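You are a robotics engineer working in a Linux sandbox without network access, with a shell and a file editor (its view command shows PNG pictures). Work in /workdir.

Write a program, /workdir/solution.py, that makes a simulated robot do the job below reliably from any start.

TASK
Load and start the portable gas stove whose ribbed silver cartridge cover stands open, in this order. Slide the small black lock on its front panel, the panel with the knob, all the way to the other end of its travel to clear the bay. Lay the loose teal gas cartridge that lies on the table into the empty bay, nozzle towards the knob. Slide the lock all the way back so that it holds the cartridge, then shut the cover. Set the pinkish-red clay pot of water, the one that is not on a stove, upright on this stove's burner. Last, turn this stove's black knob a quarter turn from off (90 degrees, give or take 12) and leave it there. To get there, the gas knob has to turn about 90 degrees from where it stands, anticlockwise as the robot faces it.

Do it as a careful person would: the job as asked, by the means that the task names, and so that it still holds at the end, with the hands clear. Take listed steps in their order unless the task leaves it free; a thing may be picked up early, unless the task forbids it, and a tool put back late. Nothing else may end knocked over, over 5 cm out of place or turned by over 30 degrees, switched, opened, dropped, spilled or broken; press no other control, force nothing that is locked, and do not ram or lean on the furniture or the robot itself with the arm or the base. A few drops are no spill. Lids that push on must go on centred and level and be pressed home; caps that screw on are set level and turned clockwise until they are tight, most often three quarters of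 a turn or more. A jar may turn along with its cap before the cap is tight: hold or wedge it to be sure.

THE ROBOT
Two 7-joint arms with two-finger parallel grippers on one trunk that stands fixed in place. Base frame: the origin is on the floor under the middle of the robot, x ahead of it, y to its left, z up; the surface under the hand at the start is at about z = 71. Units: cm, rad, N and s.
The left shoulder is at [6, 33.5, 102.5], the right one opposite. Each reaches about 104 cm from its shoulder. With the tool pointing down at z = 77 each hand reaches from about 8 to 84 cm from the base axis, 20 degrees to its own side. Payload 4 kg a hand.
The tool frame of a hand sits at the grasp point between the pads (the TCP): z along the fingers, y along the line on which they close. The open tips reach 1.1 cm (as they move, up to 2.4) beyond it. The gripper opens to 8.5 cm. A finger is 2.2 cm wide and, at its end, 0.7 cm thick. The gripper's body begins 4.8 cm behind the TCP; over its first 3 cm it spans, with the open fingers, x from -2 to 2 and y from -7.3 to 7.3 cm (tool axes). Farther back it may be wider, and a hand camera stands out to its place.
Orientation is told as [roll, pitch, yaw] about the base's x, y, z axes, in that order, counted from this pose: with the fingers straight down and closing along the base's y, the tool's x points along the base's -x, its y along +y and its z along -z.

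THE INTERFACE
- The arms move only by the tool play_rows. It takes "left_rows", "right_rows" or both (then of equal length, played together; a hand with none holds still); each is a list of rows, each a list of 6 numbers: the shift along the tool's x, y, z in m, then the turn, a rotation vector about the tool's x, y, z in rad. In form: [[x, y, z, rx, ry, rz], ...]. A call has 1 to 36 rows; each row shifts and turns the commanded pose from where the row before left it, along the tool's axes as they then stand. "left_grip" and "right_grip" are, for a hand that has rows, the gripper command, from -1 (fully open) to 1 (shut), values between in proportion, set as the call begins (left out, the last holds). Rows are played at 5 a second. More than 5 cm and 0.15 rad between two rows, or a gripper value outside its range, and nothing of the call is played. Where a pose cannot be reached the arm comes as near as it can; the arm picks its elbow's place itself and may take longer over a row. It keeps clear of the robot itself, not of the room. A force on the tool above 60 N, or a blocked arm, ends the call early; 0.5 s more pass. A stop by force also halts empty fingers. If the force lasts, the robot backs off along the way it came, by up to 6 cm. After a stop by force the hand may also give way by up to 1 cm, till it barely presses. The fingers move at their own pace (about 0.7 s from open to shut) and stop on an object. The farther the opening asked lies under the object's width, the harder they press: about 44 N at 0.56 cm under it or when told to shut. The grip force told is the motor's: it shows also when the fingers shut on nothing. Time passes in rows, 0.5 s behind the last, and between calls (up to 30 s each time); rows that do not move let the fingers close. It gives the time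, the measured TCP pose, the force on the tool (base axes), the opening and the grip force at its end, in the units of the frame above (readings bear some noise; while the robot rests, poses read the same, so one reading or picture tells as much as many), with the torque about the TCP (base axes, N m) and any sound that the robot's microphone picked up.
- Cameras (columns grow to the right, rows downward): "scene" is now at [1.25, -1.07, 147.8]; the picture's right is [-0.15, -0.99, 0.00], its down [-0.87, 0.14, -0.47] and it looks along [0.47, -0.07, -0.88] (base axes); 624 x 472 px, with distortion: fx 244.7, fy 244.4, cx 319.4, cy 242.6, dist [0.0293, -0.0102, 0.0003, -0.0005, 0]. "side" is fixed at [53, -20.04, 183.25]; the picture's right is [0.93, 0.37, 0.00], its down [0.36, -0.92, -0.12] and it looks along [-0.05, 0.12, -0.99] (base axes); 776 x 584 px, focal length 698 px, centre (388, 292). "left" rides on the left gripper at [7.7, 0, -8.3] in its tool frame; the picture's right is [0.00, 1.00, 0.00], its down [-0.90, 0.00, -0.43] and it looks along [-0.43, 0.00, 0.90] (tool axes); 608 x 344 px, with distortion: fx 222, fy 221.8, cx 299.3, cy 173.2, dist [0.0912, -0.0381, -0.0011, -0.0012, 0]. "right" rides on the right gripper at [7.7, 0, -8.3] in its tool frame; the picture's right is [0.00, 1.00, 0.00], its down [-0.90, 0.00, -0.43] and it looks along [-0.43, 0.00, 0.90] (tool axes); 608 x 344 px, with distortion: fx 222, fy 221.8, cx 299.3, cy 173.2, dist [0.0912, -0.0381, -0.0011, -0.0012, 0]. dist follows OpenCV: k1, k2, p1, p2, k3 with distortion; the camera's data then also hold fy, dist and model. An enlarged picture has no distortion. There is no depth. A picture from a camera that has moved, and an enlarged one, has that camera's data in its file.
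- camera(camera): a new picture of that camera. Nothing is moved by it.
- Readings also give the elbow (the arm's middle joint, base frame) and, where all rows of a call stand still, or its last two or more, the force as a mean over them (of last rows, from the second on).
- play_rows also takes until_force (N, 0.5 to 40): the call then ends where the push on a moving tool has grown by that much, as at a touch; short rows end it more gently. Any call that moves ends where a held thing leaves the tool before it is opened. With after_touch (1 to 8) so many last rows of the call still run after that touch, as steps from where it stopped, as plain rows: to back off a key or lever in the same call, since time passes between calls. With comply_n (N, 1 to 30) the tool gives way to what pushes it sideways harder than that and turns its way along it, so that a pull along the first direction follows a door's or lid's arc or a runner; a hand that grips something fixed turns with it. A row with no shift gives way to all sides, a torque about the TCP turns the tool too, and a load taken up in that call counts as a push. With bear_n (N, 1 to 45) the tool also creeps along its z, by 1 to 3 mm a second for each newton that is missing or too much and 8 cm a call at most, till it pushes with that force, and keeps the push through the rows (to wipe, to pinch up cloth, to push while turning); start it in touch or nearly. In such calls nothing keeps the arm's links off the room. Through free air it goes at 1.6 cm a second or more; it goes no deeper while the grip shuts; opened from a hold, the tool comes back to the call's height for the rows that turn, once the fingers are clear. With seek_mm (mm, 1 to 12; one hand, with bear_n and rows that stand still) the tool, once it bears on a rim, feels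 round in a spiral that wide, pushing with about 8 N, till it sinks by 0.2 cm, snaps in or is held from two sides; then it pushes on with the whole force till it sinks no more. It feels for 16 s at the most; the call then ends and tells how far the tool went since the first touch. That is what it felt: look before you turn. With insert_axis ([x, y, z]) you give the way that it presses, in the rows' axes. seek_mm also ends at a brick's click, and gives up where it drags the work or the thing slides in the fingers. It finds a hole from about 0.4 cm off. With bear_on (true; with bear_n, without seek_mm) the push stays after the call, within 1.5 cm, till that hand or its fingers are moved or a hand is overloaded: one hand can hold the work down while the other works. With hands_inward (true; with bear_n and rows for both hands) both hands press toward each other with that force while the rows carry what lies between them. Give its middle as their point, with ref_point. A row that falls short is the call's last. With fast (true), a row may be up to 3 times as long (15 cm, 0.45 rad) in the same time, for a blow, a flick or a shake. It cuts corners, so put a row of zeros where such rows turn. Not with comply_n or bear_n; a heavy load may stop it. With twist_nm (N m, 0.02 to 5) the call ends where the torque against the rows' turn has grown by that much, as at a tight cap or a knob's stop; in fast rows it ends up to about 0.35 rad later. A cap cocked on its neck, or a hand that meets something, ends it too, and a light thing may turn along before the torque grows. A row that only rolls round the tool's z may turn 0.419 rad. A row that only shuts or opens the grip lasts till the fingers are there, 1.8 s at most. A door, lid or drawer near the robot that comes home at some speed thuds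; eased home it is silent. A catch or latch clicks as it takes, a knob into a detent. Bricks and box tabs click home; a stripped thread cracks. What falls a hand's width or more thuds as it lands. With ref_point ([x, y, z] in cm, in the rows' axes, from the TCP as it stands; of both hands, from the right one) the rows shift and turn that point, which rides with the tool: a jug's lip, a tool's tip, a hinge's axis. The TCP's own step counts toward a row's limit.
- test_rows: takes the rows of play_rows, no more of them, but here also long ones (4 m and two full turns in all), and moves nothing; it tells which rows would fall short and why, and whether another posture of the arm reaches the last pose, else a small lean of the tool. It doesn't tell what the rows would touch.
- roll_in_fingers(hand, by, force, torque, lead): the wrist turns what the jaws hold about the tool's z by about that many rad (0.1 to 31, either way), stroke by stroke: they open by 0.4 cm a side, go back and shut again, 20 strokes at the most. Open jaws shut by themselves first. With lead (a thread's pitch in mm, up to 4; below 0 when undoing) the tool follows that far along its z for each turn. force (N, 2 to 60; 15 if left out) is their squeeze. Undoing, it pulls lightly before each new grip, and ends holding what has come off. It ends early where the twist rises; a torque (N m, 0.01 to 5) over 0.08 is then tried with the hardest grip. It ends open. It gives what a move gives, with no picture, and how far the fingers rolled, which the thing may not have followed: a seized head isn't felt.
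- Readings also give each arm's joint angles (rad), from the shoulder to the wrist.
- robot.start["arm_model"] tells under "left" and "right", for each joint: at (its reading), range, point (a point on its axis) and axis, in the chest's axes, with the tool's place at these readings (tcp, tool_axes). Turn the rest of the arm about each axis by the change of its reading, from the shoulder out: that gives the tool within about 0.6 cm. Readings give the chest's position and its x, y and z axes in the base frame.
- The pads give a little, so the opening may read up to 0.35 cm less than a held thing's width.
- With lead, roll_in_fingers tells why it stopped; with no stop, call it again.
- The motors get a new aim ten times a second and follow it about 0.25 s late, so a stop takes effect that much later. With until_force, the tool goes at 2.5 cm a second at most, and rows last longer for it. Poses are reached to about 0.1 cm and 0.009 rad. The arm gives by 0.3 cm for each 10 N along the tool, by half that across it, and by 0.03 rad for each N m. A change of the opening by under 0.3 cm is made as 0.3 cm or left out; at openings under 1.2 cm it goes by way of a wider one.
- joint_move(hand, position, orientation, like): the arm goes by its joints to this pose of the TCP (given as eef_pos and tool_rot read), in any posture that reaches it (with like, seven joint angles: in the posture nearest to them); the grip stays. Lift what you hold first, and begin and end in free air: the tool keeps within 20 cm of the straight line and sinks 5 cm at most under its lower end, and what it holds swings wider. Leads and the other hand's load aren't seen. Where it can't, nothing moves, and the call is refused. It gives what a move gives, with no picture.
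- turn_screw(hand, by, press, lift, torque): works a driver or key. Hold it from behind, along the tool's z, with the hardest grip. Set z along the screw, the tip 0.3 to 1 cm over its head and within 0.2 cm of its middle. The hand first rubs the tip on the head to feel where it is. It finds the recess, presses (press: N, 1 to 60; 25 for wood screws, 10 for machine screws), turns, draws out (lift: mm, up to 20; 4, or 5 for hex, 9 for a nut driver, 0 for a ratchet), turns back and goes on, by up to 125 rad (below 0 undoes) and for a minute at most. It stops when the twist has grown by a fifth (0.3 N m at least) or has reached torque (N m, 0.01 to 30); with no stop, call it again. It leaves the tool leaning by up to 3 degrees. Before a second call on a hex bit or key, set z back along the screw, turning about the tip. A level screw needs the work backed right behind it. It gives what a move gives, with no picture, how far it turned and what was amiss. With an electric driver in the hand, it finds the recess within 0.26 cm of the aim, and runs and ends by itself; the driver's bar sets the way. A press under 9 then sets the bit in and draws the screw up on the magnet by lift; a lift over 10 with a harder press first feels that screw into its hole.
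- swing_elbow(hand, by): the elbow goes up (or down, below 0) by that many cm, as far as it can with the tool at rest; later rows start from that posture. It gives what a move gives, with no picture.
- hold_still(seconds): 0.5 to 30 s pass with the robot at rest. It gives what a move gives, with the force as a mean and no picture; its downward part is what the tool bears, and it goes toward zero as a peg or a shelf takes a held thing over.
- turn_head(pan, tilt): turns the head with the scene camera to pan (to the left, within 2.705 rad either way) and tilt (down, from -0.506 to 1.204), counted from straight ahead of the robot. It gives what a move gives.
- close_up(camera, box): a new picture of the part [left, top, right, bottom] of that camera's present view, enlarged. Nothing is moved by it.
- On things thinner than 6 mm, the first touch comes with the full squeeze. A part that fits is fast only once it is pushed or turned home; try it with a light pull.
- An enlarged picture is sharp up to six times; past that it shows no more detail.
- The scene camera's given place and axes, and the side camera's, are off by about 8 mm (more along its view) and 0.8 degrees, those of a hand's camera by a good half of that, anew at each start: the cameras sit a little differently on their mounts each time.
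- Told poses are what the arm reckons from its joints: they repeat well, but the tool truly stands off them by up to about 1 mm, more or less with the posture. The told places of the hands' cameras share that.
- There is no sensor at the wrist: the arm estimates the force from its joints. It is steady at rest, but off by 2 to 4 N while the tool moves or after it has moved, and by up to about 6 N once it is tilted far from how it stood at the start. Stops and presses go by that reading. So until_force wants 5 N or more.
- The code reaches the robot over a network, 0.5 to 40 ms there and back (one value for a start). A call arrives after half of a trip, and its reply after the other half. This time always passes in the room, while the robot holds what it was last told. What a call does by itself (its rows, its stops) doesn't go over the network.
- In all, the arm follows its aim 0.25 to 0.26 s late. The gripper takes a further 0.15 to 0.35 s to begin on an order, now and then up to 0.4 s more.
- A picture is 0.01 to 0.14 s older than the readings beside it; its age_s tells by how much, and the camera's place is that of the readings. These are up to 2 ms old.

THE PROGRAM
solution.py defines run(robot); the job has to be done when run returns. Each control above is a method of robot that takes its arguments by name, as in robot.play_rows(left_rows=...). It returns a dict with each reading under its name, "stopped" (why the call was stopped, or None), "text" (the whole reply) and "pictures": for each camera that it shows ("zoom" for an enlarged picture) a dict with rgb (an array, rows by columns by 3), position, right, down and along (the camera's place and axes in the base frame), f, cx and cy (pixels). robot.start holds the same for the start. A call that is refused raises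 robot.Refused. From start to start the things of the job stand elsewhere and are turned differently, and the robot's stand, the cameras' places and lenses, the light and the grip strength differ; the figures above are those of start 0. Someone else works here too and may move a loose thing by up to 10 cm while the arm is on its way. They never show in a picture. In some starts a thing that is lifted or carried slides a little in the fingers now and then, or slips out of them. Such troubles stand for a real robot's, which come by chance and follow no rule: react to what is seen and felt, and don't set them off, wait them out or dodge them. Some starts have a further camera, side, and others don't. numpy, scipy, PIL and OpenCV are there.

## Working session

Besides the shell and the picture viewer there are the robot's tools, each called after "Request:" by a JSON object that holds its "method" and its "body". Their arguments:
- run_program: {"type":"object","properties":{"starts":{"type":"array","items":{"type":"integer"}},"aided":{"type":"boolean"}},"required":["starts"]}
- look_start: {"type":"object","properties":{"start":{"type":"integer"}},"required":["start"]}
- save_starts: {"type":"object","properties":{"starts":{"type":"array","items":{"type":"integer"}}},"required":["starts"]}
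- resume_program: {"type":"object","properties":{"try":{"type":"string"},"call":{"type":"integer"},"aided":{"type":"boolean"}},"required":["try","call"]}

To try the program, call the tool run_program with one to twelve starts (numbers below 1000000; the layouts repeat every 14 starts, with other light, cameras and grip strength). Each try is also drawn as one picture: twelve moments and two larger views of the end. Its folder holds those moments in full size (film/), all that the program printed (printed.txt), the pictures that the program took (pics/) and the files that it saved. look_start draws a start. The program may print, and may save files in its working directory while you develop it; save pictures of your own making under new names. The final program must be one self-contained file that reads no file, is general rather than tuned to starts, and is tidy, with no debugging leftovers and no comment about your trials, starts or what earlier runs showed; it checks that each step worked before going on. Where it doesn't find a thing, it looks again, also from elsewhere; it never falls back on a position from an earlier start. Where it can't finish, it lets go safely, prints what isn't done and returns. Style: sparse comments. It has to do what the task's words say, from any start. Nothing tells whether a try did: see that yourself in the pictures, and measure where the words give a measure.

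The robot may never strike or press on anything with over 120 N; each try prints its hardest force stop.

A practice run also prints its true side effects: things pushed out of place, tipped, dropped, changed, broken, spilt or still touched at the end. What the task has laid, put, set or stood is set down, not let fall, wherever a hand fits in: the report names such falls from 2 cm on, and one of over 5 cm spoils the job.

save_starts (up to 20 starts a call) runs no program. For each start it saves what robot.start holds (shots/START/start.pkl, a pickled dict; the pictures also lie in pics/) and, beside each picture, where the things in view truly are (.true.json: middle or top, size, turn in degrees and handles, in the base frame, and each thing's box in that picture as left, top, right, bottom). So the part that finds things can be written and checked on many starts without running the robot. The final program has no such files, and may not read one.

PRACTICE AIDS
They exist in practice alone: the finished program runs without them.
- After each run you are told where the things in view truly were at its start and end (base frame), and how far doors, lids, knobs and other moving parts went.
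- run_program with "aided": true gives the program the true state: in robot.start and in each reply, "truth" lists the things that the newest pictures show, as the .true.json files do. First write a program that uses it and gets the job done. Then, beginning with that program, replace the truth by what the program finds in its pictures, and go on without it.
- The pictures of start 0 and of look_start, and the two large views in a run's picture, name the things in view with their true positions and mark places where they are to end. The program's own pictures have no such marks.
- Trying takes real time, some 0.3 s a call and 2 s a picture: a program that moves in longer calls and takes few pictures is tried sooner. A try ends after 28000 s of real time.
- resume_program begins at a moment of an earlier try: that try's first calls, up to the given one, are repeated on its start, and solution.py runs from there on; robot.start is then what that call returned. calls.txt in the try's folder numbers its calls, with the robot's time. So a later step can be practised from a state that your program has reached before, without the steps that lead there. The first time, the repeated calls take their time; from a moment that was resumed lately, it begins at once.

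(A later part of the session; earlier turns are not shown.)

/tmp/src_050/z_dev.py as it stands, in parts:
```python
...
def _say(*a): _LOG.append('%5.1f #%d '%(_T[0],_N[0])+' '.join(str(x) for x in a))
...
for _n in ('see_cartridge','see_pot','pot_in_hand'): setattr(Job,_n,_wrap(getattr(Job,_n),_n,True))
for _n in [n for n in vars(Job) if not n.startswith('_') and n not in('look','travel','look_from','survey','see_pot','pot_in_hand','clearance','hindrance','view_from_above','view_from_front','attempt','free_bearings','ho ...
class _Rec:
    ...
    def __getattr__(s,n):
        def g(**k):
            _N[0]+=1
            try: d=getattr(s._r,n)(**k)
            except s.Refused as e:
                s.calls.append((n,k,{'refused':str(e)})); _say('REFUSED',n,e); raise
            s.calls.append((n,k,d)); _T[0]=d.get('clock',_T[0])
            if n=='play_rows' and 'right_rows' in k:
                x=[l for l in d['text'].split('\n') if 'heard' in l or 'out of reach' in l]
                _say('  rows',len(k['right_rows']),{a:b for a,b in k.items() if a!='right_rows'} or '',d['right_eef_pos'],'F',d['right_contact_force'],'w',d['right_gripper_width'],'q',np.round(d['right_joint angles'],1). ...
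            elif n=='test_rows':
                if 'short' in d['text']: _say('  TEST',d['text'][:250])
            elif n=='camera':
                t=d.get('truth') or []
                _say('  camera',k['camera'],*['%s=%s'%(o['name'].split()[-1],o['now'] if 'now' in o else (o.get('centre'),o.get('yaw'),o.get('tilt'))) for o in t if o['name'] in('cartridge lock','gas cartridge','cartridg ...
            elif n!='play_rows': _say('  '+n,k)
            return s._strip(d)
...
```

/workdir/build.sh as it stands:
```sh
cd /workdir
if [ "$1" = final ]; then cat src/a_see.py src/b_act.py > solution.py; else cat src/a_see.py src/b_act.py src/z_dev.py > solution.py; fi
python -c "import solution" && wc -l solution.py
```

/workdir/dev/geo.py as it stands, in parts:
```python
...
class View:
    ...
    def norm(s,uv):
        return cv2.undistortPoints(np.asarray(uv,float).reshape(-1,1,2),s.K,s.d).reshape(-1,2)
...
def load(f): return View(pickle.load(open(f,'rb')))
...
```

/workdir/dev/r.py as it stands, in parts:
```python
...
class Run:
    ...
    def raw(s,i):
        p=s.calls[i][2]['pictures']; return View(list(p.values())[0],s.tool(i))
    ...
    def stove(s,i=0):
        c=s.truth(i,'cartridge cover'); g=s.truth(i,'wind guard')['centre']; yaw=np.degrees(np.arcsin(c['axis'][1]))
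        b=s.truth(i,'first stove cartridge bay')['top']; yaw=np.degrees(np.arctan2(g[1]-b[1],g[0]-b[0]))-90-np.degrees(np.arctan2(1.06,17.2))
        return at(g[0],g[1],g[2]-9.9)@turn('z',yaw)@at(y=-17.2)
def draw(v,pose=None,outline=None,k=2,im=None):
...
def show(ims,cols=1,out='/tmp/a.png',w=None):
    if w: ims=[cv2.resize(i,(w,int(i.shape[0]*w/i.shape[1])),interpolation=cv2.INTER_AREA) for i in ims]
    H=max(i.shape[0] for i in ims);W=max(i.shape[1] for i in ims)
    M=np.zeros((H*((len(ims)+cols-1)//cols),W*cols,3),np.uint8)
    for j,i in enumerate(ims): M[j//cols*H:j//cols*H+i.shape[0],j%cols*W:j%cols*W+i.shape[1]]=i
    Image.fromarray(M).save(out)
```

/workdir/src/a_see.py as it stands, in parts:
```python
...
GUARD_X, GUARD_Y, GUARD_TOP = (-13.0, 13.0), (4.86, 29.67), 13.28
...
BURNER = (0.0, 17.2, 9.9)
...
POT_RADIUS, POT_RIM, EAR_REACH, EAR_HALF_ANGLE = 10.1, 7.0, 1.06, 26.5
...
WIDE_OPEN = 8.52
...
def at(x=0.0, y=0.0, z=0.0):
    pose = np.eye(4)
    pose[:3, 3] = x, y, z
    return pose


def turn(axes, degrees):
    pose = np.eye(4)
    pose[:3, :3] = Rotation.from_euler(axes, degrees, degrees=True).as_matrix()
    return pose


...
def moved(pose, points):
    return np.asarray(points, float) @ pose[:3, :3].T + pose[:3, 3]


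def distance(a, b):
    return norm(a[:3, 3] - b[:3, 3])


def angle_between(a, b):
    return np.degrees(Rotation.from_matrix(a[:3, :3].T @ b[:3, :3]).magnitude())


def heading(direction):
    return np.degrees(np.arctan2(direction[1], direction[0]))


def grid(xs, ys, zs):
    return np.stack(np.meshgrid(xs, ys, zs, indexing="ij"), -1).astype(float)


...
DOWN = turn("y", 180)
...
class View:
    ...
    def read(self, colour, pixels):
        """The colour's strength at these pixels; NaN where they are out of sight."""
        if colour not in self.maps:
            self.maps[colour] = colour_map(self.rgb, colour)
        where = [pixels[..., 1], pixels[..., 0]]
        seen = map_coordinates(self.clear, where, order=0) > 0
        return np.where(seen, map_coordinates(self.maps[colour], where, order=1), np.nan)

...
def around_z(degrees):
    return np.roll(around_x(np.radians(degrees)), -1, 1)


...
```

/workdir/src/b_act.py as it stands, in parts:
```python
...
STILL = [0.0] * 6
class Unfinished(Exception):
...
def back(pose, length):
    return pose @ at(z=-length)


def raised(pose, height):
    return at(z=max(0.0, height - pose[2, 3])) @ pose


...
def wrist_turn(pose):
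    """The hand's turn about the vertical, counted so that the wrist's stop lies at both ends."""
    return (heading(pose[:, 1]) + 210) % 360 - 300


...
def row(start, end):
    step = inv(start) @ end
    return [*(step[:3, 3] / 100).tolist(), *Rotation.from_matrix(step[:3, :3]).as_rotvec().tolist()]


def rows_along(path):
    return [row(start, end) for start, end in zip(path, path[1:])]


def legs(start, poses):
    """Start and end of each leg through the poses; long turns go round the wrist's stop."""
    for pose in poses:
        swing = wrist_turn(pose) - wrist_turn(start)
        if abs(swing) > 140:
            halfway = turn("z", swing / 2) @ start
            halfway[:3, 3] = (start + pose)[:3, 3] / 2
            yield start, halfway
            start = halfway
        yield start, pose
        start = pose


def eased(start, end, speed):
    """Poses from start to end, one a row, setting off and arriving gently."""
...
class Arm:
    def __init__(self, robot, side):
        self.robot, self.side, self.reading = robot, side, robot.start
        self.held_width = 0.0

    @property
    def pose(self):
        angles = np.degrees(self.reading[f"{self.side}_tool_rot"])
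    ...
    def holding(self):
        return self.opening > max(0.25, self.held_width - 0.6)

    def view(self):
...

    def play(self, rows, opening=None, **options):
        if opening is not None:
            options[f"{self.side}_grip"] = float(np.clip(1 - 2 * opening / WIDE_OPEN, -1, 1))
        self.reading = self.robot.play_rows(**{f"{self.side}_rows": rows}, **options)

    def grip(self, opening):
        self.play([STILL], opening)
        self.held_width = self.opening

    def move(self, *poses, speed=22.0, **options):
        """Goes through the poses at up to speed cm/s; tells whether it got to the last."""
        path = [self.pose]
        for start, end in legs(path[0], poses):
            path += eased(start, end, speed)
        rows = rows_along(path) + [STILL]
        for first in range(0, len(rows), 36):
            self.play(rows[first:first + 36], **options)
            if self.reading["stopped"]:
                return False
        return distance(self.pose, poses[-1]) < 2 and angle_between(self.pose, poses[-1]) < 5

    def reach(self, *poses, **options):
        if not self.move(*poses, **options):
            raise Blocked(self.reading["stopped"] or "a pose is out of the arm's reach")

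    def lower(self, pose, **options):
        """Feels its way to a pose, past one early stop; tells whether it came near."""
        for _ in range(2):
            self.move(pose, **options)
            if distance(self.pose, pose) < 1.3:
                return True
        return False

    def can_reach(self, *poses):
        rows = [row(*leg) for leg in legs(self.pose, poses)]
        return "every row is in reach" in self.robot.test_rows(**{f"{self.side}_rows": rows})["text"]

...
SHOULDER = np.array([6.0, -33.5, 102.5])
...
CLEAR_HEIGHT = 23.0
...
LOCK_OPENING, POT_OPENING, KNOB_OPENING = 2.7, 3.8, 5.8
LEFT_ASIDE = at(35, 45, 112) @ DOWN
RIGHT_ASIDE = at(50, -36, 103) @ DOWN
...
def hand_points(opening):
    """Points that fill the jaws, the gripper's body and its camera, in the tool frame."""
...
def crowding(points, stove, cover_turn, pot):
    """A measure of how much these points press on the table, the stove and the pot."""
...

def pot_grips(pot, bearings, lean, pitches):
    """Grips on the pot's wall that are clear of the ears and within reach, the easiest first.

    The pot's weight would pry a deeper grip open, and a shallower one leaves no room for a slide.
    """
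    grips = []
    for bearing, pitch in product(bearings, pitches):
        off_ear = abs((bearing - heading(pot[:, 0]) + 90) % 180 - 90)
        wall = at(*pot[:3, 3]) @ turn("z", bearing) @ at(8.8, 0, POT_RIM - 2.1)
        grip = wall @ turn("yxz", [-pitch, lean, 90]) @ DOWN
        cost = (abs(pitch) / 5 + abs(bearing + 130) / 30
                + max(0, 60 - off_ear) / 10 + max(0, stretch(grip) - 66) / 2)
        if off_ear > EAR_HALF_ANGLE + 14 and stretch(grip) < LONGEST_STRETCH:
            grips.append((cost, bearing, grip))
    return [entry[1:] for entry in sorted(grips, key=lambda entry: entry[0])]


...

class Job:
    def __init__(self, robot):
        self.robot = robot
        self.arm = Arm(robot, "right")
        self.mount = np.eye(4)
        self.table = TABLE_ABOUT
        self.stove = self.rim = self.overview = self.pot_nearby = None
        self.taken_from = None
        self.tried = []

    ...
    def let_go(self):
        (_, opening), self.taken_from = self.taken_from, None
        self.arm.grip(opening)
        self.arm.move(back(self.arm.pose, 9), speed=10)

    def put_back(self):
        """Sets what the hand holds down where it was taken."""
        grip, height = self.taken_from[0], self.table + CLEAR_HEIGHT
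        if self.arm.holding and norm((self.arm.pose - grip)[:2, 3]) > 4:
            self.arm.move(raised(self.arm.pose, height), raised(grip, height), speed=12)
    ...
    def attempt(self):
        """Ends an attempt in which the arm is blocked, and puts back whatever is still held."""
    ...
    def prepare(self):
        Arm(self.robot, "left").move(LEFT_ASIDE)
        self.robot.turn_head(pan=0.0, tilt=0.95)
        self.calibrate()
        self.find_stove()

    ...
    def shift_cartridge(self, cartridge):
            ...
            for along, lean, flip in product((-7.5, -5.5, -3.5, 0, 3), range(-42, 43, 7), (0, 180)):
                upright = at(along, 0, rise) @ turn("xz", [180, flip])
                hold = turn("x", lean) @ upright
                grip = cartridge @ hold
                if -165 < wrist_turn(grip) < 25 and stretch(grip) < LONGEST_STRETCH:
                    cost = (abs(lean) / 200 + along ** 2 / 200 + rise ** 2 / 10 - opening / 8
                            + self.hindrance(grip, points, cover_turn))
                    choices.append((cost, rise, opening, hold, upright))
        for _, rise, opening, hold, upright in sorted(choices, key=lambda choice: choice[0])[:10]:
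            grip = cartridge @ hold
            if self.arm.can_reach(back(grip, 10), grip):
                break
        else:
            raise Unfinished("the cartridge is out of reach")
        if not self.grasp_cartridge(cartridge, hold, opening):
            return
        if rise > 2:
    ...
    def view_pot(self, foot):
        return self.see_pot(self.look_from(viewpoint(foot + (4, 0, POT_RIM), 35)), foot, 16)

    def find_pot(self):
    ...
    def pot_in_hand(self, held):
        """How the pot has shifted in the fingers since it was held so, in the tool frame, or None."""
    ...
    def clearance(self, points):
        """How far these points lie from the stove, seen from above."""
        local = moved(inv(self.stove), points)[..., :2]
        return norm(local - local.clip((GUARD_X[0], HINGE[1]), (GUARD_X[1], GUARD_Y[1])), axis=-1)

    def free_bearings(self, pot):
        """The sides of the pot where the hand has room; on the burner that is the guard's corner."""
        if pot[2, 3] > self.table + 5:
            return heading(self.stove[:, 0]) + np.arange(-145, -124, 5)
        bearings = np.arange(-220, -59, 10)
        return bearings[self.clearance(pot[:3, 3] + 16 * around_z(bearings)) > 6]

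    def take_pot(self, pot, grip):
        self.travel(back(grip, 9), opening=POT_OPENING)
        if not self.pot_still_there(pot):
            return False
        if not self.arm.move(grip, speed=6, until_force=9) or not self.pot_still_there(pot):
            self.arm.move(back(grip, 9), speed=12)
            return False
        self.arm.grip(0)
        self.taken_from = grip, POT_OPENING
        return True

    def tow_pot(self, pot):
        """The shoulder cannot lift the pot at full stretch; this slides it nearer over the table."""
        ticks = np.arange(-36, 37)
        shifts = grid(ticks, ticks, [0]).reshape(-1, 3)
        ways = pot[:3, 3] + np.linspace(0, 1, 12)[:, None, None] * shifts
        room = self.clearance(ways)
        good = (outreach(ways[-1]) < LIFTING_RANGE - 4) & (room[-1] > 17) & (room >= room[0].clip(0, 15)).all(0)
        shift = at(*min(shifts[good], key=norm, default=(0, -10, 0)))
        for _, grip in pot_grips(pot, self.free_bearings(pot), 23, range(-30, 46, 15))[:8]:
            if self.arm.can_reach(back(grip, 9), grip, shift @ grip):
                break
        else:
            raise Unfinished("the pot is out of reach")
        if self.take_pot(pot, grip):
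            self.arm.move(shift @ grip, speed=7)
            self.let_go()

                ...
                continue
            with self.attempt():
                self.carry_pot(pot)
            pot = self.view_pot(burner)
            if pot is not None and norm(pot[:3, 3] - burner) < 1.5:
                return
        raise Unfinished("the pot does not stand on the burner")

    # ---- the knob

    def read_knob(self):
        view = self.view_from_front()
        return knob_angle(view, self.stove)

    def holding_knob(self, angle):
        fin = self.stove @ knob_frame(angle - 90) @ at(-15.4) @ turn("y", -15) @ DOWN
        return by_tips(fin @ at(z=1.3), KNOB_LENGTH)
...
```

```bash
cd /workdir; cat dev/sag.py dev/slide.py dev/tq.py dev/r.py exp.sh | head -170; ls runs/058_start407/pics | tail -24; python - <<'P'
from PIL import Image
import glob
fs=sorted(glob.glob('/workdir/runs/058_start407/pics/*_right.png'))
print([f[-13:] for f in fs])
P
```

```text
def main(job,arm,robot):
    job.prepare()
    foot=np.array([77.7,-16.3,job.table])
    for depth,lean,pitch in CASES:
        pot=job.view_pot(foot); foot=pot[:3,3]
        bearing=(heading(pot[:,0])-48+220)%180-220
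        wall=at(*foot)@turn('z',bearing)@at(9.4-0.3*depth,0,POT_RIM-depth)@turn('z',90)@turn('x',lean)
        grip=wall@turn('y',-pitch)@DOWN
        if not arm.can_reach(back(grip,9),grip): print(depth,lean,pitch,'unreachable'); continue
        job.travel(back(grip,9),opening=POT_OPENING)
        if not arm.move(grip,speed=6,until_force=9): print(depth,lean,pitch,'blocked',distance(arm.pose,grip)); arm.move(back(grip,9)); continue
        arm.grip(0); out=[]
        def note():
            o=truth(robot,'clay pot'); out.append('%.2f F%.0f t%d z%.1f |'%(arm.opening,arm.reading['right_grip_force'],o['tilt'],o['centre'][2]-(arm.pose[2,3]-grip[2,3])))
            return o['tilt']
        note(); arm.move(at(z=2)@grip,speed=3)
        arm.move(at(-3,-1,6)@grip,speed=9); note()
        for A in (2,4,6,9):
            arm.play(rows_along([at(-3,-1,6+A*k)@grip for k in (0,.5,1,.5,0,.5,1,.5,0,0)]),fast=True)
            if note()>7 or arm.reading['stopped']: break
        print(depth,lean,pitch,'b',round(bearing),*out)
        arm.move(at(z=3)@grip,speed=4); arm.move(at(z=-0.2)@grip,speed=4); arm.grip(POT_OPENING); arm.move(back(grip,9))
def main(job,arm,robot):
    job.prepare()
    foot=np.array([79,-18,job.table])
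    for depth,lean,pitch in CASES:
        pot=job.view_pot(foot); foot=pot[:3,3]
        bearing=pot_grips(pot,job.free_bearings(pot),16,(0,))[0][0]
        wall=at(*foot)@turn('z',bearing)@at(9.4-0.3*depth,0,POT_RIM-depth)@turn('z',90)@turn('x',lean)
        grip=wall@turn('y',-pitch)@DOWN
        job.take_pot(pot,grip); held=inv(grip)@pot
        def note():
            o=truth(robot,'clay pot'); job.look()
            print(arm.reading['clock'],'%.2f F%.0f t%d'%(arm.opening,arm.reading['right_grip_force'],o['tilt']),(moved(inv(arm.pose),o['centre'])-moved(held,(0,0,3.5))).round(1),end=' | ')
        note(); arm.move(at(z=2)@grip,speed=3); note()
        for p in ((0,0,17),(-10,0,17),(0,0,17),(-10,0,10),(0,0,4)):
            if not arm.move(at(*p)@grip,speed=9): print(arm.reading['stopped'])
            note()
        print(); job.put_back()
exec(open('/workdir/dev/r.py').read())
src=open('/workdir/dev/kin.py').read().split('\n',1)[1]; exec(src)
K=Kin(pickle.load(open('/workdir/shots/0/start.pkl','rb')),'right')
def tau(q,load=0,off=(0,0,0),hand=1.0):
    p,R,P,A=K.fk(np.array(q)); S,E,W=P[1],P[3],P[5]; z=R[:,2]
    ms=[(1.1636,S+(E-S)*.236),(1.1636,S+(E-S)*.78),(0.93,E+(W-E)*.21),(0.678,E+(W-E)*.85),(0.678,W+z*4.5),(0.5,W+z*9),(hand,W+z*21),(load,p+off)]
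    return [sum(m*9.81*np.cross((c-P[j])/100,[0,0,-1])@A[j] for m,c in ms[k:]) for j,k in((1,0),(2,1),(3,2),(4,3),(5,4))]
import pickle,glob,sys,json,time,importlib.util,numpy as np,cv2
from numpy.linalg import inv,norm
from PIL import Image
from scipy.spatial.transform import Rotation as Rot
exec(open('/workdir/src/a_see.py').read()); exec(open('/workdir/src/b_act.py').read())
np.set_printoptions(precision=2,suppress=True,linewidth=170)
def vec(M): return np.r_[M[:3,3],Rot.from_matrix(M[:3,:3]).as_euler('xyz',degrees=True)]
class Run:
    def __init__(s,tag):
        s.dir=sorted(glob.glob(f'/workdir/runs/{tag}*'))[0]; s.calls=pickle.load(open(s.dir+'/calls.pkl','rb'))
        s.cams=[i for i,(n,k,d) in enumerate(s.calls) if n=='camera' and k['camera']=='right']
    def reading(s,i):
        while 'right_tool_rot' not in s.calls[i][2]: i-=1
        return s.calls[i][2]
    def tool(s,i):
        r=s.reading(i); return at(*r['right_eef_pos'])@turn('xyz',np.degrees(r['right_tool_rot']))@DOWN
    def opening(s,i): return s.reading(i)['right_gripper_width']
    def raw(s,i):
        p=s.calls[i][2]['pictures']; return View(list(p.values())[0],s.tool(i))
    def view(s,i,mount=None):
        v=s.raw(i); v.correct(np.eye(4) if mount is None else mount); v.hide_fingers(s.opening(i)); return v
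    def mount(s):
        a,b=s.cams[:2]; return mount_by_pads([s.raw(a),s.raw(b)],[s.opening(a),s.opening(b)])[0]
    def truth(s,i,name):
        for j in list(range(i,-1,-1))+list(range(i,len(s.calls))):
            for o in s.calls[j][2].get('truth') or []:
                if o['name']==name: return o
    def stove(s,i=0):
        c=s.truth(i,'cartridge cover'); g=s.truth(i,'wind guard')['centre']; yaw=np.degrees(np.arcsin(c['axis'][1]))
        b=s.truth(i,'first stove cartridge bay')['top']; yaw=np.degrees(np.arctan2(g[1]-b[1],g[0]-b[0]))-90-np.degrees(np.arctan2(1.06,17.2))
        return at(g[0],g[1],g[2]-9.9)@turn('z',yaw)@at(y=-17.2)
def draw(v,pose=None,outline=None,k=2,im=None):
    if im is None:
        im=cv2.resize(v.rgb,None,fx=k,fy=k,interpolation=cv2.INTER_CUBIC); im=(255*(im/255)**.7).astype(np.uint8)
        c=cv2.resize(v.clear,None,fx=k,fy=k); im[cv2.Canny(c*255,10,20)>0]=(255,0,255)
    if pose is None: return im
    for e in outline((inv(pose)@v.pose)[:3,3]):
        q,n,f,seen=snap(v,pose,e,3); p=v.project(pose,e.points)
        for a,b,ff,ss in zip(p,q,f,seen):
            if ss: cv2.circle(im,tuple(np.int32(((a+.5)*k-.5)*16)),20,(0,255,0) if ff and norm(a-b)<1.5 else (255,255,0) if ff else (255,0,0),-1,cv2.LINE_AA,4)
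    return im
def show(ims,cols=1,out='/tmp/a.png',w=None):
    if w: ims=[cv2.resize(i,(w,int(i.shape[0]*w/i.shape[1])),interpolation=cv2.INTER_AREA) for i in ims]
    H=max(i.shape[0] for i in ims);W=max(i.shape[1] for i in ims)
    M=np.zeros((H*((len(ims)+cols-1)//cols),W*cols,3),np.uint8)
    for j,i in enumerate(ims): M[j//cols*H:j//cols*H+i.shape[0],j%cols*W:j%cols*W+i.shape[1]]=i
    Image.fromarray(M).save(out)
# exp.sh file : experiment on top of the sources; file defines main(job, arm, robot)
cd /workdir; cat src/a_see.py src/b_act.py > solution.py
cat >> solution.py <<'P'
def run(robot):
    job=Job(robot); main(job,job.arm,robot)
def truth(robot,name):
    for c in ('scene','right','side'):
        try: t=robot._r.camera(camera=c)['truth']
        except Exception: continue
        o=[o for o in t if o['name']==name]
        if o: return o[0]
def tell(arm,tag=''):
    d=arm.reading; print(tag,d['clock'],d['right_eef_pos'],d['right_tool_rot'],'F',d['right_contact_force'],'M',d['right_moment'],'w',d['right_gripper_width'],d['right_joint angles'],(d['stopped'] or '')[:60])
P
cat $1 src/z_dev.py >> solution.py
157_right.json
157_right.png
163_right.json
163_right.png
165_right.json
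165_right.png
168_right.json
168_right.png
171_right.json
171_right.png
173_right.json
173_right.png
175_right.json
175_right.png
182_right.json
182_right.png
187_right.json
187_right.png
197_right.json
197_right.png
208_right.json
208_right.png
212_right.json
212_right.png
['000_right.png', '007_right.png', '009_right.png', '014_right.png', '017_right.png', '022_right.png', '026_right.png', '040_right.png', '043_right.png', '049_right.png', '054_right.png', '057_right.png', '059_right.png', '062_right.png', '072_right.png', '086_right.png', '096_right.png', '100_right.png', '106_right.png', '108_right.png', '124_right.png', '130_right.png', '132_right.png', '136_right.png', '138_right.png', '149_right.png', '157_right.png', '163_right.png', '165_right.png', '168_right.png', '171_right.png', '173_right.png', '175_right.png', '182_right.png', '187_right.png', '197_right.png', '208_right.png', '212_right.png']
```

```bash
cd /workdir; python - <<'P'
exec(open('dev/r.py').read())
r=Run('058_start407')
ims=[draw(r.raw(i),k=1) for i in (104,114,116,154)]
sc=r.calls[101][2]['pictures']['scene']['rgb']
ims+= [sc, r.calls[0][2]['pictures']['side']['rgb']]
show(ims,2,w=760)
P
```

```text
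(no output)
```

View /tmp/a.png

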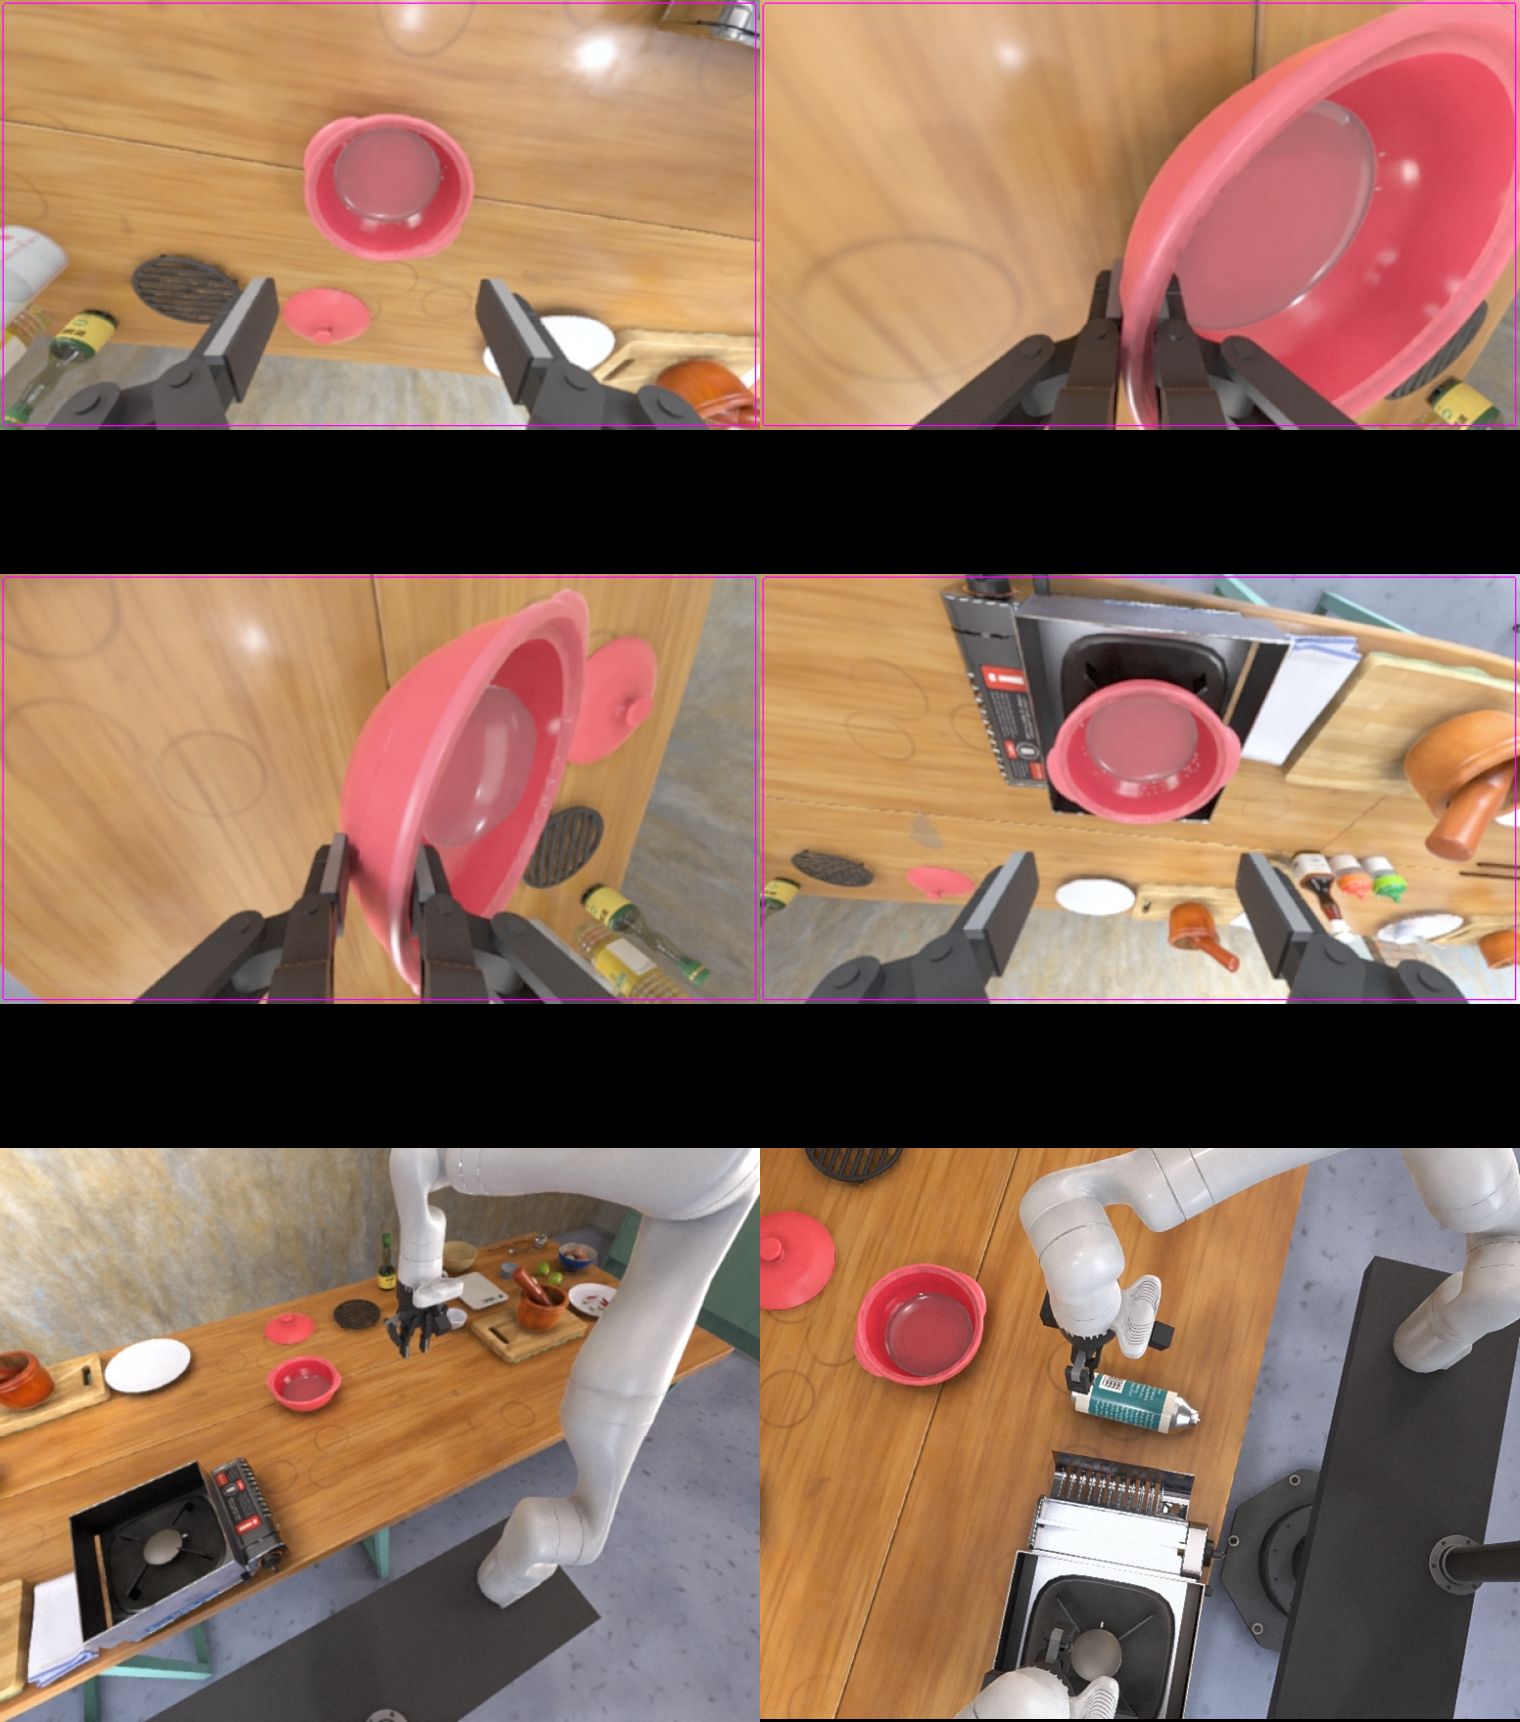

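```bash
cd /workdir; mkdir -p dev/v7; cp src/*.py dev/v7/; cat dev/kin.py; python - <<'P'
import pickle
d=pickle.load(open('/workdir/shots/0/start.pkl','rb'))
for s in ('left','right'):
    m=d['arm_model'][s]
    print(s, m if not isinstance(m,dict) else {k:v for k,v in m.items()})
P
grep -n "STILL\|rows_along\|legs(\|SHOULDER\|stretch(\|outreach(\|wrist_turn(" src/b_act.py
```

```text
exec(open('/workdir/dev/geo.py').read())
class Kin:
    def __init__(s,start,h):
        m=start['arm_model'][h]; s.q0=np.array(m['at']); s.lim=np.array(m['range']); c=np.array(start['chest position'])
        s.pt=np.array(m['point'])+c; s.ax=np.array(m['axis']); s.ax/=np.linalg.norm(s.ax,axis=1)[:,None]
        s.p0=np.array(m['tcp'])+c; s.R0=np.array(m['tool_axes']).T
    def fk(s,q,all=False):
        R=np.eye(3);t=np.zeros(3);P=[];A=[]
        for i in range(7):
            P.append(R@s.pt[i]+t);A.append(R@s.ax[i])
            r=cv2.Rodrigues(s.ax[i]*(q[i]-s.q0[i]))[0]
            t=t+R@(s.pt[i]-r@s.pt[i]);R=R@r
        p=R@s.p0+t
        return (p,R@s.R0,np.array(P),np.array(A))
    def ik(s,p,R,q,it=60):
        q=np.array(q,float)
        for _ in range(it):
            a,Ra,P,A=s.fk(q)
            e=np.r_[(p-a)/30,cv2.Rodrigues(R@Ra.T)[0].ravel()]
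            if np.linalg.norm(e)<1e-3: return q,True
            J=np.vstack([np.cross(A,a-P).T/30,A.T])
            for _ in range(3):
                d=J.T@np.linalg.solve(J@J.T+1e-3*np.eye(6),e)
                hit=((q<=s.lim[:,0])&(d<0))|((q>=s.lim[:,1])&(d>0))
                if not hit.any(): break
                J[:,hit]=0
            d*=min(1,.4/np.abs(d).max())
            q=np.clip(q+d,s.lim[:,0],s.lim[:,1])
        return q,False
left {'at': [-0.02234, 0.3166, -0.64333, 1.48562, 0.19111, 1.4029, 2.51293], 'range': [[-3.05433, 3.05433], [-2.19911, 2.19911], [-3.05433, 3.05433], [0.03491, 2.53073], [-3.05433, 3.05433], [-2.04204, 2.04204], [-3.05433, 3.05433]], 'point': [[6.0, 33.0, -12.84], [5.99, 33.54, 0.0], [12.52, 34.32, 19.99], [18.72, 33.95, 40.1], [34.99, 21.34, 36.73], [43.42, 15.18, 34.96], [43.41, 15.18, 18.22]], 'axis': [[0.0, 0.0, -1.0], [-0.0223, 0.9998, 0.0], [0.3113, 0.0069, 0.9503], [0.552, 0.8126, -0.1868], [0.7972, -0.58, -0.1674], [0.5884, 0.8086, 0.0005], [0.0001, 0.0006, -1.0]], 'slides': [False, False, False, False, False, False, False], 'tcp': [43.41, 15.19, 4.01], 'tool_axes': [[-1.0, 0.0005, -0.0001], [0.0005, 1.0, 0.0006], [0.0001, 0.0006, -1.0]]}
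right {'at': [-0.04032, 0.3454, -0.71297, 1.45176, 0.22532, 1.4282, 2.46615], 'range': [[-3.05433, 3.05433], [-2.19911, 2.19911], [-3.05433, 3.05433], [0.03491, 2.53073], [-3.05433, 3.05433], [-2.04204, 2.04204], [-3.05433, 3.05433]], 'point': [[6.0, -33.0, -12.84], [5.98, -33.54, 0.0], [13.07, -34.46, 19.8], [19.81, -34.25, 39.73], [35.54, -20.85, 36.9], [43.71, -14.29, 35.39], [43.69, -14.28, 18.64]], 'axis': [[0.0, 0.0, 1.0], [0.0403, 0.9992, 0.0], [-0.3383, 0.0136, -0.9409], [-0.5845, 0.7806, 0.2214], [-0.7725, -0.6188, 0.1426], [-0.6252, 0.7805, 0.0002], [0.0006, 0.0002, 1.0]], 'slides': [False, False, False, False, False, False, False], 'tcp': [43.68, -14.28, 4.44], 'tool_axes': [[-1.0, 0.0002, 0.0006], [0.0002, 1.0, -0.0002], [-0.0006, -0.0002, -1.0]]}
5:STILL = [0.0] * 6
29:def wrist_turn(pose):
34:def stretch(pose):
36:    return norm(back(pose, 31)[:3, 3] - SHOULDER)
44:def rows_along(path):
48:def legs(start, poses):
51:        swing = wrist_turn(pose) - wrist_turn(start)
97:        self.play([STILL], opening)
103:        for start, end in legs(path[0], poses):
105:        rows = rows_along(path) + [STILL]
125:        rows = [row(*leg) for leg in legs(self.pose, poses)]
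142:SHOULDER = np.array([6.0, -33.5, 102.5])
166:    yaw = min(heading(target - SHOULDER), 10)
168:    return next((pose for pose in poses if stretch(pose) < 68), poses[-1])
213:                + max(0, 60 - off_ear) / 10 + max(0, stretch(grip) - 66) / 2)
214:        if off_ear > EAR_HALF_ANGLE + 14 and stretch(grip) < LONGEST_STRETCH:
219:def outreach(points):
220:    return norm(points[..., :2] - SHOULDER[:2], axis=-1)
421:            if guess is None or outreach(guess[:3, 3]) > GRIPPING_RANGE:
478:                if -165 < wrist_turn(grip) < 25 and stretch(grip) < LONGEST_STRETCH:
504:                and -150 < wrist_turn(grip) < 25 and self.arm.can_reach(back(grip, 10), grip))
579:        self.arm.play([STILL] * 3, bear_n=4)
582:            self.arm.play(rows_along(path), bear_n=6, insert_axis=[-1, 0, 0])
675:        good = (outreach(ways[-1]) < LIFTING_RANGE - 4) & (room[-1] > 17) & (room >= room[0].clip(0, 15)).all(0)
719:            if outreach(pot[:3, 3]) > LIFTING_RANGE:
```

```bash
cd /workdir; python - <<'P'
import re
p='src/b_act.py'; s=open(p).read()
def rep(a,b,n=1):
    global s
    assert s.count(a)==n,(a,s.count(a))
    s=s.replace(a,b)
rep('STILL = [0.0] * 6\n','''SHOULDERS = {"right": np.array([6.0, -33.5, 102.5]), "left": np.array([6.0, 33.5, 102.5])}
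ELBOW_UP = [0.0, 0.8, -0.8, 1.3, 0.6, 1.2, 2.2]
''')
rep('''SHOULDER = np.array([6.0, -33.5, 102.5])
ELBOW_UP = [0.0, 0.8, -0.8, 1.3, 0.6, 1.2, 2.2]
LONGEST_STRETCH = 70.5
LIFTING_RANGE, GRIPPING_RANGE = 78.0, 90.0
''','''LONGEST_STRETCH, LIFTING_STRETCH, GRIPPING_RANGE = 70.5, 66.0, 90.0
''')
rep('''def wrist_turn(pose):
    """The hand's turn about the vertical, counted so that the wrist's stop lies at both ends."""
    return (heading(pose[:, 1]) + 210) % 360 - 300


def stretch(pose):
    """How far the wrist is from the right shoulder."""
    return norm(back(pose, 31)[:3, 3] - SHOULDER)
''','''def wrist_turn(pose, side="right"):
    """The hand's turn about the vertical, counted so that the wrist's stop lies at both ends."""
    lowest = -300 if side == "right" else -60
    return (heading(pose[:, 1]) - 90 - lowest) % 360 + lowest


def stretch(pose, side="right"):
    """How far the wrist is from the shoulder."""
    return norm(back(pose, 31)[:3, 3] - SHOULDERS[side])


def outreach(points, side="right"):
    return norm(points[..., :2] - SHOULDERS[side][:2], axis=-1)
''')
rep('''def outreach(points):
    return norm(points[..., :2] - SHOULDER[:2], axis=-1)


''','')
rep('''    return [*(step[:3, 3] / 100).tolist(), *Rotation.from_matrix(step[:3, :3]).as_rotvec().tolist()]


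def rows_along(path):
    return [row(start, end) for start, end in zip(path, path[1:])]


def legs(start, poses):
    """Start and end of each leg through the poses; long turns go round the wrist's stop."""
    for pose in poses:
        swing = wrist_turn(pose) - wrist_turn(start)
        if abs(swing) > 140:
            halfway = turn("z", swing / 2) @ start
            halfway[:3, 3] = (start + pose)[:3, 3] / 2
            yield start, halfway
            start = halfway
        yield start, pose
        start = pose
''','''    return np.r_[step[:3, 3] / 100, Rotation.from_matrix(step[:3, :3]).as_rotvec()].round(8).tolist()
''')
rep('''        self.held_width = 0.0

''','''        self.held_width = 0.0
        self.team = [self]

''')
rep('''        return self.opening > max(0.25, self.held_width - 0.6)
''','''        return any(arm.opening > max(0.25, arm.held_width - 0.6) for arm in self.team)
''')
rep('''    def play(self, rows, opening=None, **options):
        if opening is not None:
            options[f"{self.side}_grip"] = float(np.clip(1 - 2 * opening / WIDE_OPEN, -1, 1))
        self.reading = self.robot.play_rows(**{f"{self.side}_rows": rows}, **options)

    def grip(self, opening):
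        self.play([STILL], opening)
        self.held_width = self.opening
''','''    def rows(self, path):
        """Rows along the path; another hand in the team keeps its place relative to this one."""
        links = {f"{arm.side}_rows": inv(self.pose) @ arm.pose for arm in self.team}
        return {name: [row(start @ link, end @ link) for start, end in zip(path, path[1:])]
                for name, link in links.items()}

    def play(self, path, opening=None, **options):
        if opening is not None:
            command = float(np.clip(1 - 2 * opening / WIDE_OPEN, -1, 1))
            options.update({f"{arm.side}_grip": command for arm in self.team})
        reading = self.robot.play_rows(**self.rows(path), **options)
        for arm in self.team:
            arm.reading = reading

    def grip(self, opening):
        self.play([self.pose] * 2, opening)
        self.held_width = self.opening

    def corners(self, poses):
        """The way from here through the poses; long turns go round the wrist's stop."""
        corners = [self.pose]
        for pose in poses:
            swing = wrist_turn(pose, self.side) - wrist_turn(corners[-1], self.side)
            if abs(swing) > 140:
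                halfway = turn("z", swing / 2) @ corners[-1]
                halfway[:3, 3] = (corners[-1] + pose)[:3, 3] / 2
                corners.append(halfway)
            corners.append(pose)
        return corners
''')
rep('''        path = [self.pose]
        for start, end in legs(path[0], poses):
            path += eased(start, end, speed)
        rows = rows_along(path) + [STILL]
        for first in range(0, len(rows), 36):
            self.play(rows[first:first + 36], **options)
''','''        path, corners = [self.pose], self.corners(poses)
        for start, end in zip(corners, corners[1:]):
            path += eased(start, end, speed)
        path.append(path[-1])
        for first in range(0, len(path) - 1, 36):
            self.play(path[first:first + 37], **options)
''')
rep('''        rows = [row(*leg) for leg in legs(self.pose, poses)]
        return "every row is in reach" in self.robot.test_rows(**{f"{self.side}_rows": rows})["text"]
''','''        report = self.robot.test_rows(**self.rows(self.corners(poses)))["text"]
        return report.count("every row is in reach") == len(self.team)
''')
rep('heading(target - SHOULDER)','heading(target - SHOULDERS["right"])')
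rep('self.arm.play([STILL] * 3, bear_n=4)','self.arm.play([self.arm.pose] * 4, bear_n=4)')
rep('self.arm.play(rows_along(path), bear_n=6','self.arm.play(path, bear_n=6')
rep('LEFT_ASIDE = at(35, 45, 112) @ DOWN','LEFT_ASIDE = at(35, 45, 112) @ turn("z", 120) @ DOWN')
i=s.index('def pot_grips('); j=s.index('class Job:')
s=s[:i]+'''def wall_grip(pot, bearing, pitch, lean=18.5):
    wall = at(*pot[:3, 3]) @ turn("z", bearing) @ at(8.8, 0, POT_RIM - 2.1)
    return wall @ turn("yxz", [-pitch, lean, 90]) @ DOWN


def off_ears(pot, bearings):
    """Those of the bearings that leave the fingers clear of the pot's ears, each with a cost."""
    for bearing in bearings:
        room = abs((bearing - heading(pot[:, 0]) + 90) % 180 - 90) - EAR_HALF_ANGLE
        if room > 14:
            yield bearing, max(0, 34 - room) / 10


def cheapest(choices, count=10):
    return [choice[1:] for choice in sorted(choices, key=lambda choice: choice[0])[:count]]


'''+s[j:]
rep('''        for _, rise, opening, hold, upright in sorted(choices, key=lambda choice: choice[0])[:10]:''','''        for rise, opening, hold, upright in cheapest(choices):''')
rep('''        self.arm = Arm(robot, "right")
''','''        self.arm, self.left = Arm(robot, "right"), Arm(robot, "left")
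''')
rep('''        Arm(self.robot, "left").move(LEFT_ASIDE)
''','''        self.left.move(LEFT_ASIDE)
''')
rep('''        self.arm.grip(opening)
        self.arm.move(back(self.arm.pose, 9), speed=10)
''','''        self.arm.grip(opening)
        team, self.arm.team = self.arm.team, [self.arm]
        for arm in team:
            arm.move(back(arm.pose, 9), speed=10)
        if distance(self.left.pose, LEFT_ASIDE) > 3:
            self.left.move(raised(self.left.pose, self.table + CLEAR_HEIGHT), LEFT_ASIDE)
''')
i=s.index('    def free_bearings('); j=s.index('    def take_pot(')
s=s[:i]+'''    def in_the_way(self, *grips):
        hand = hand_points(POT_OPENING)[::3]
        return 10 * crowding(np.vstack([moved(grip, hand) for grip in grips]), self.stove, 0, None)

    def pot_holds(self, pot):
        """Grips for the right and the left hand on opposite sides of the pot, the easiest first."""
        choices = []
        for (bearing, cost), pitch in product(off_ears(pot, range(40, 151, 10)), (0, 10, 20, 30)):
            right = wall_grip(pot, bearing - 180, pitch) @ turn("z", 180)
            left = wall_grip(pot, bearing, -pitch)
            longest, crowded = max(stretch(right), stretch(left, "left")), self.in_the_way(right, left)
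            if longest < LIFTING_STRETCH and crowded < 3:
                cost += crowded + pitch / 10 + abs(bearing - 100) / 30 + max(0, longest - 60) / 3
                choices.append((cost, bearing, right, left))
        return cheapest(choices)

    def handy_place(self, pot):
        """The nearest place in easy reach of both hands that the pot can slide to past the stove."""
        ticks = np.arange(-45, 46)
        ways = pot[:3, 3] + np.linspace(0, 1, 12)[:, None, None] * grid(ticks, ticks, [0]).reshape(-1, 3)
        room, ends = self.clearance(ways), ways[-1]
        good = ((outreach(ends) < 61) & (outreach(ends, "left") < 79) & (room[-1] > 19)
                & (room >= room[0].clip(0, 15)).all(0))
        return min(ends[good], key=lambda end: norm(end - pot[:3, 3]), default=pot[:3, 3] - (0, 10, 0))

'''+s[j:]
i=s.index('    def tow_pot('); j=s.index('    # ---- the knob')
s=s[:i]+'''    def tow_pot(self, pot, place):
        shift, choices = place - pot[:3, 3], []
        if pot[2, 3] > self.table + 5:
            raise Unfinished("the pot stands off the burner's middle, with no room for the hands")
        for (bearing, cost), pitch in product(off_ears(pot, range(-220, -59, 10)), range(-30, 46, 15)):
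            grip = wall_grip(pot, bearing, pitch, 23)
            if stretch(grip) < LONGEST_STRETCH:
                cost += (abs(pitch) / 10 + abs(bearing - heading(shift) % -360) / 20
                         + max(0, stretch(grip) - 66) / 2
                         + self.in_the_way(*[at(*share * shift) @ grip for share in np.linspace(0, 1, 5)]))
                choices.append((cost, grip))
        for grip, in cheapest(choices):
            if self.arm.can_reach(back(grip, 9), grip, at(*shift) @ grip):
                break
        else:
            raise Unfinished("the pot is out of reach")
        if self.take_pot(pot, grip):
            self.arm.move(at(*shift) @ grip, speed=8)
            self.let_go()

    def join_left_hand(self, grip):
        above = back(grip, 9)
        self.left.reach(raised(above, self.table + CLEAR_HEIGHT), above, opening=POT_OPENING)
        self.left.reach(grip, speed=6, until_force=9)
        self.left.grip(0)
        self.arm.team = [self.arm, self.left]
        return self.left.holding

    def carry_pot(self, pot, holds):
        """Its weight can pry a single hand open, so the pot is lifted with both."""
        for bearing, right, left in holds:
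            if self.arm.can_reach(back(right, 9), right) and self.left.can_reach(back(left, 9), left):
                break
        else:
            raise Unfinished("the pot is out of reach")
        if not self.take_pot(pot, right) or not self.join_left_hand(left):
            return
        held, height = inv(right) @ pot, self.table + GUARD_TOP + 6
        for turned in (60, 45, 90, 135):
            goal = self.stove @ at(*BURNER) @ turn("z", turned - bearing + heading(pot[:, 0]))
            route = [(at(z=2) @ pot, 3), (raised(pot, height), 9), (raised(goal, height), 13),
                     (at(z=3) @ goal, 6)]
            if self.arm.can_reach(*[pose @ inv(held) for pose, _ in route], goal @ inv(held)):
                break
        else:
            raise Unfinished("the burner is out of the hands' reach")
        slid = np.eye(4)
        for index, (pose, speed) in enumerate(route):
            self.arm.reach(pose @ inv(slid @ held), speed=speed)
            before, seen = slid, self.pot_in_hand(held)
            slid = before if seen is None else seen
            if angle_between(before, slid) > 4:
                self.arm.reach(pose @ inv(slid @ held), speed=6)
            if index < 2 and (seen is None or slid[2, 3] > 0.7):
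                self.taken_from = pot @ inv(slid @ held), POT_OPENING
                return
        if self.arm.lower(at(z=-0.3) @ goal @ inv(slid @ held), speed=2, until_force=7):
            self.let_go()

    def set_pot(self):
        burner, pot = moved(self.stove, BURNER), None
        for _ in range(8):
            pot = self.find_pot() if pot is None else pot
            holds = self.pot_holds(pot)
            place = burner if holds else self.handy_place(pot)
            with self.attempt():
                if holds:
                    self.carry_pot(pot, holds)
                else:
                    self.tow_pot(pot, place)
            pot = self.view_pot(place)
            if pot is not None and norm(pot[:3, 3] - burner) < 1.5:
                return
        raise Unfinished("the pot does not stand on the burner")

'''+s[j:]
open(p,'w').write(s)
p='src/z_dev.py'; s=open(p).read()
rep("'free_bearings',","'in_the_way','pot_holds',")
rep("""            elif n=='test_rows':""","""            if n=='play_rows' and 'left_rows' in k:
                _say('  LEFT',len(k['left_rows']),d['left_eef_pos'],'F',d['left_contact_force'],'M',d['left_moment'],'w',d['left_gripper_width'],'q',np.round(d['left_joint angles'],1).tolist(),(d['stopped'] or '')[:90])
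            elif n=='test_rows':""")
rep("if a!='right_rows'","if not a.endswith('_rows')")
rep("if 'short' in d['text']:","if 'short' in d['text'] or len(k)>1:")
open(p,'w').write(s)
P
sh build.sh
cat > /tmp/t.py <<'P'
exec(open('/workdir/dev/r.py').read())
class R: start={}
job=Job(R)
import time
for (sx,sy),(px,py) in [((50,4.1),(92.1,-8.9)),((55,4.1),(89.2,-23.4)),((45,9.1),(84.1,-15.3)),((50,4.1),(90.9,-0.3)),((50,-0.9),(89.8,-7)),((50,9.1),(88.4,-17.5)),((55,4.1),(90,8))]:
    job.stove=at(sx,sy,71)@turn('z',4.5)
    t=time.time(); place=job.handy_place(at(px,py,71)); t1=time.time()-t
    out=[]
    for yaw in range(0,180,20):
        t=time.time(); h=job.pot_holds(at(*place)@turn('z',yaw)); t2=time.time()-t
        if not h: out.append('--'); continue
        b,r,l=h[0]; out.append('%d:b%d p%.0f s%.0f/%.0f n%d'%(yaw,b,np.degrees(np.arcsin(abs((r[:3,2]@around_z([b+90])[0])))),stretch(r),stretch(l,'left'),len(h)))
    print((sx,sy),(px,py),place,'%.2f %.2f'%(t1,t2),len(job.pot_holds(at(px,py,71))));print('   ',*out,sep=' | ')
P
python /tmp/t.py
```

```text
1348 solution.py
(50, 4.1) (92.1, -8.9) [ 65.1 -18.9  71. ] 0.01 0.08 0
    | 0:b110 p10 s61/60 n10 | 20:b110 p10 s61/60 n10 | 40:b110 p10 s61/60 n10 | 60:b110 p10 s61/60 n10 | 80:b130 p20 s63/60 n3 | 100:b50 p30 s38/65 n1 | 120:b60 p30 s38/62 n4 | 140:b80 p20 s46/61 n9 | 160:b100 p10 s57/62 n10
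(55, 4.1) (89.2, -23.4) [ 64.2 -19.4  71. ] 0.01 0.09 0
    | 0:b110 p10 s60/60 n10 | 20:b110 p10 s60/60 n10 | 40:b110 p10 s60/60 n10 | 60:b110 p10 s60/60 n10 | 80:b130 p20 s62/60 n4 | 100:b50 p30 s37/65 n1 | 120:b60 p30 s37/61 n4 | 140:b80 p20 s45/61 n10 | 160:b100 p10 s56/61 n10
(45, 9.1) (84.1, -15.3) [ 64.1 -15.3  71. ] 0.01 0.08 0
    | 0:b100 p0 s61/63 n10 | 20:b100 p0 s61/63 n10 | 40:b100 p0 s61/63 n10 | 60:b110 p10 s59/57 n10 | 80:b130 p20 s62/57 n6 | 100:b50 p30 s38/63 n2 | 120:b60 p30 s38/59 n5 | 140:b90 p10 s53/61 n10 | 160:b100 p0 s61/63 n10
(50, 4.1) (90.9, -0.3) [ 64.9 -18.3  71. ] 0.01 0.09 0
    | 0:b100 p10 s57/61 n10 | 20:b100 p10 s57/61 n10 | 40:b100 p10 s57/61 n10 | 60:b110 p10 s60/60 n10 | 80:b130 p20 s63/60 n3 | 100:b50 p30 s38/65 n1 | 120:b60 p30 s38/61 n4 | 140:b80 p20 s45/61 n10 | 160:b100 p10 s57/61 n10
(50, -0.9) (89.8, -7) [ 59.8 -24.   71. ] 0.01 0.08 0
    | 0:b110 p0 s61/62 n10 | 20:b110 p0 s61/62 n10 | 40:b110 p0 s61/62 n10 | 60:b120 p10 s59/60 n10 | 80:b130 p10 s62/60 n6 | 100:b50 p30 s31/63 n1 | 120:b60 p30 s32/60 n5 | 140:b80 p20 s41/60 n10 | 160:b100 p10 s53/61 n10
(50, 9.1) (88.4, -17.5) [ 64.4 -17.5  71. ] 0.01 0.10 0
    | 0:b100 p10 s56/60 n10 | 20:b100 p10 s56/60 n10 | 40:b100 p10 s56/60 n10 | 60:b110 p10 s60/59 n10 | 80:b130 p20 s62/59 n4 | 100:b50 p30 s38/64 n1 | 120:b60 p30 s37/61 n5 | 140:b80 p20 s45/60 n10 | 160:b100 p10 s56/60 n10
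(55, 4.1) (90, 8) [90. -2. 71.] 0.01 0.09 0
    | -- | -- | -- | -- | -- | -- | -- | -- | --
```

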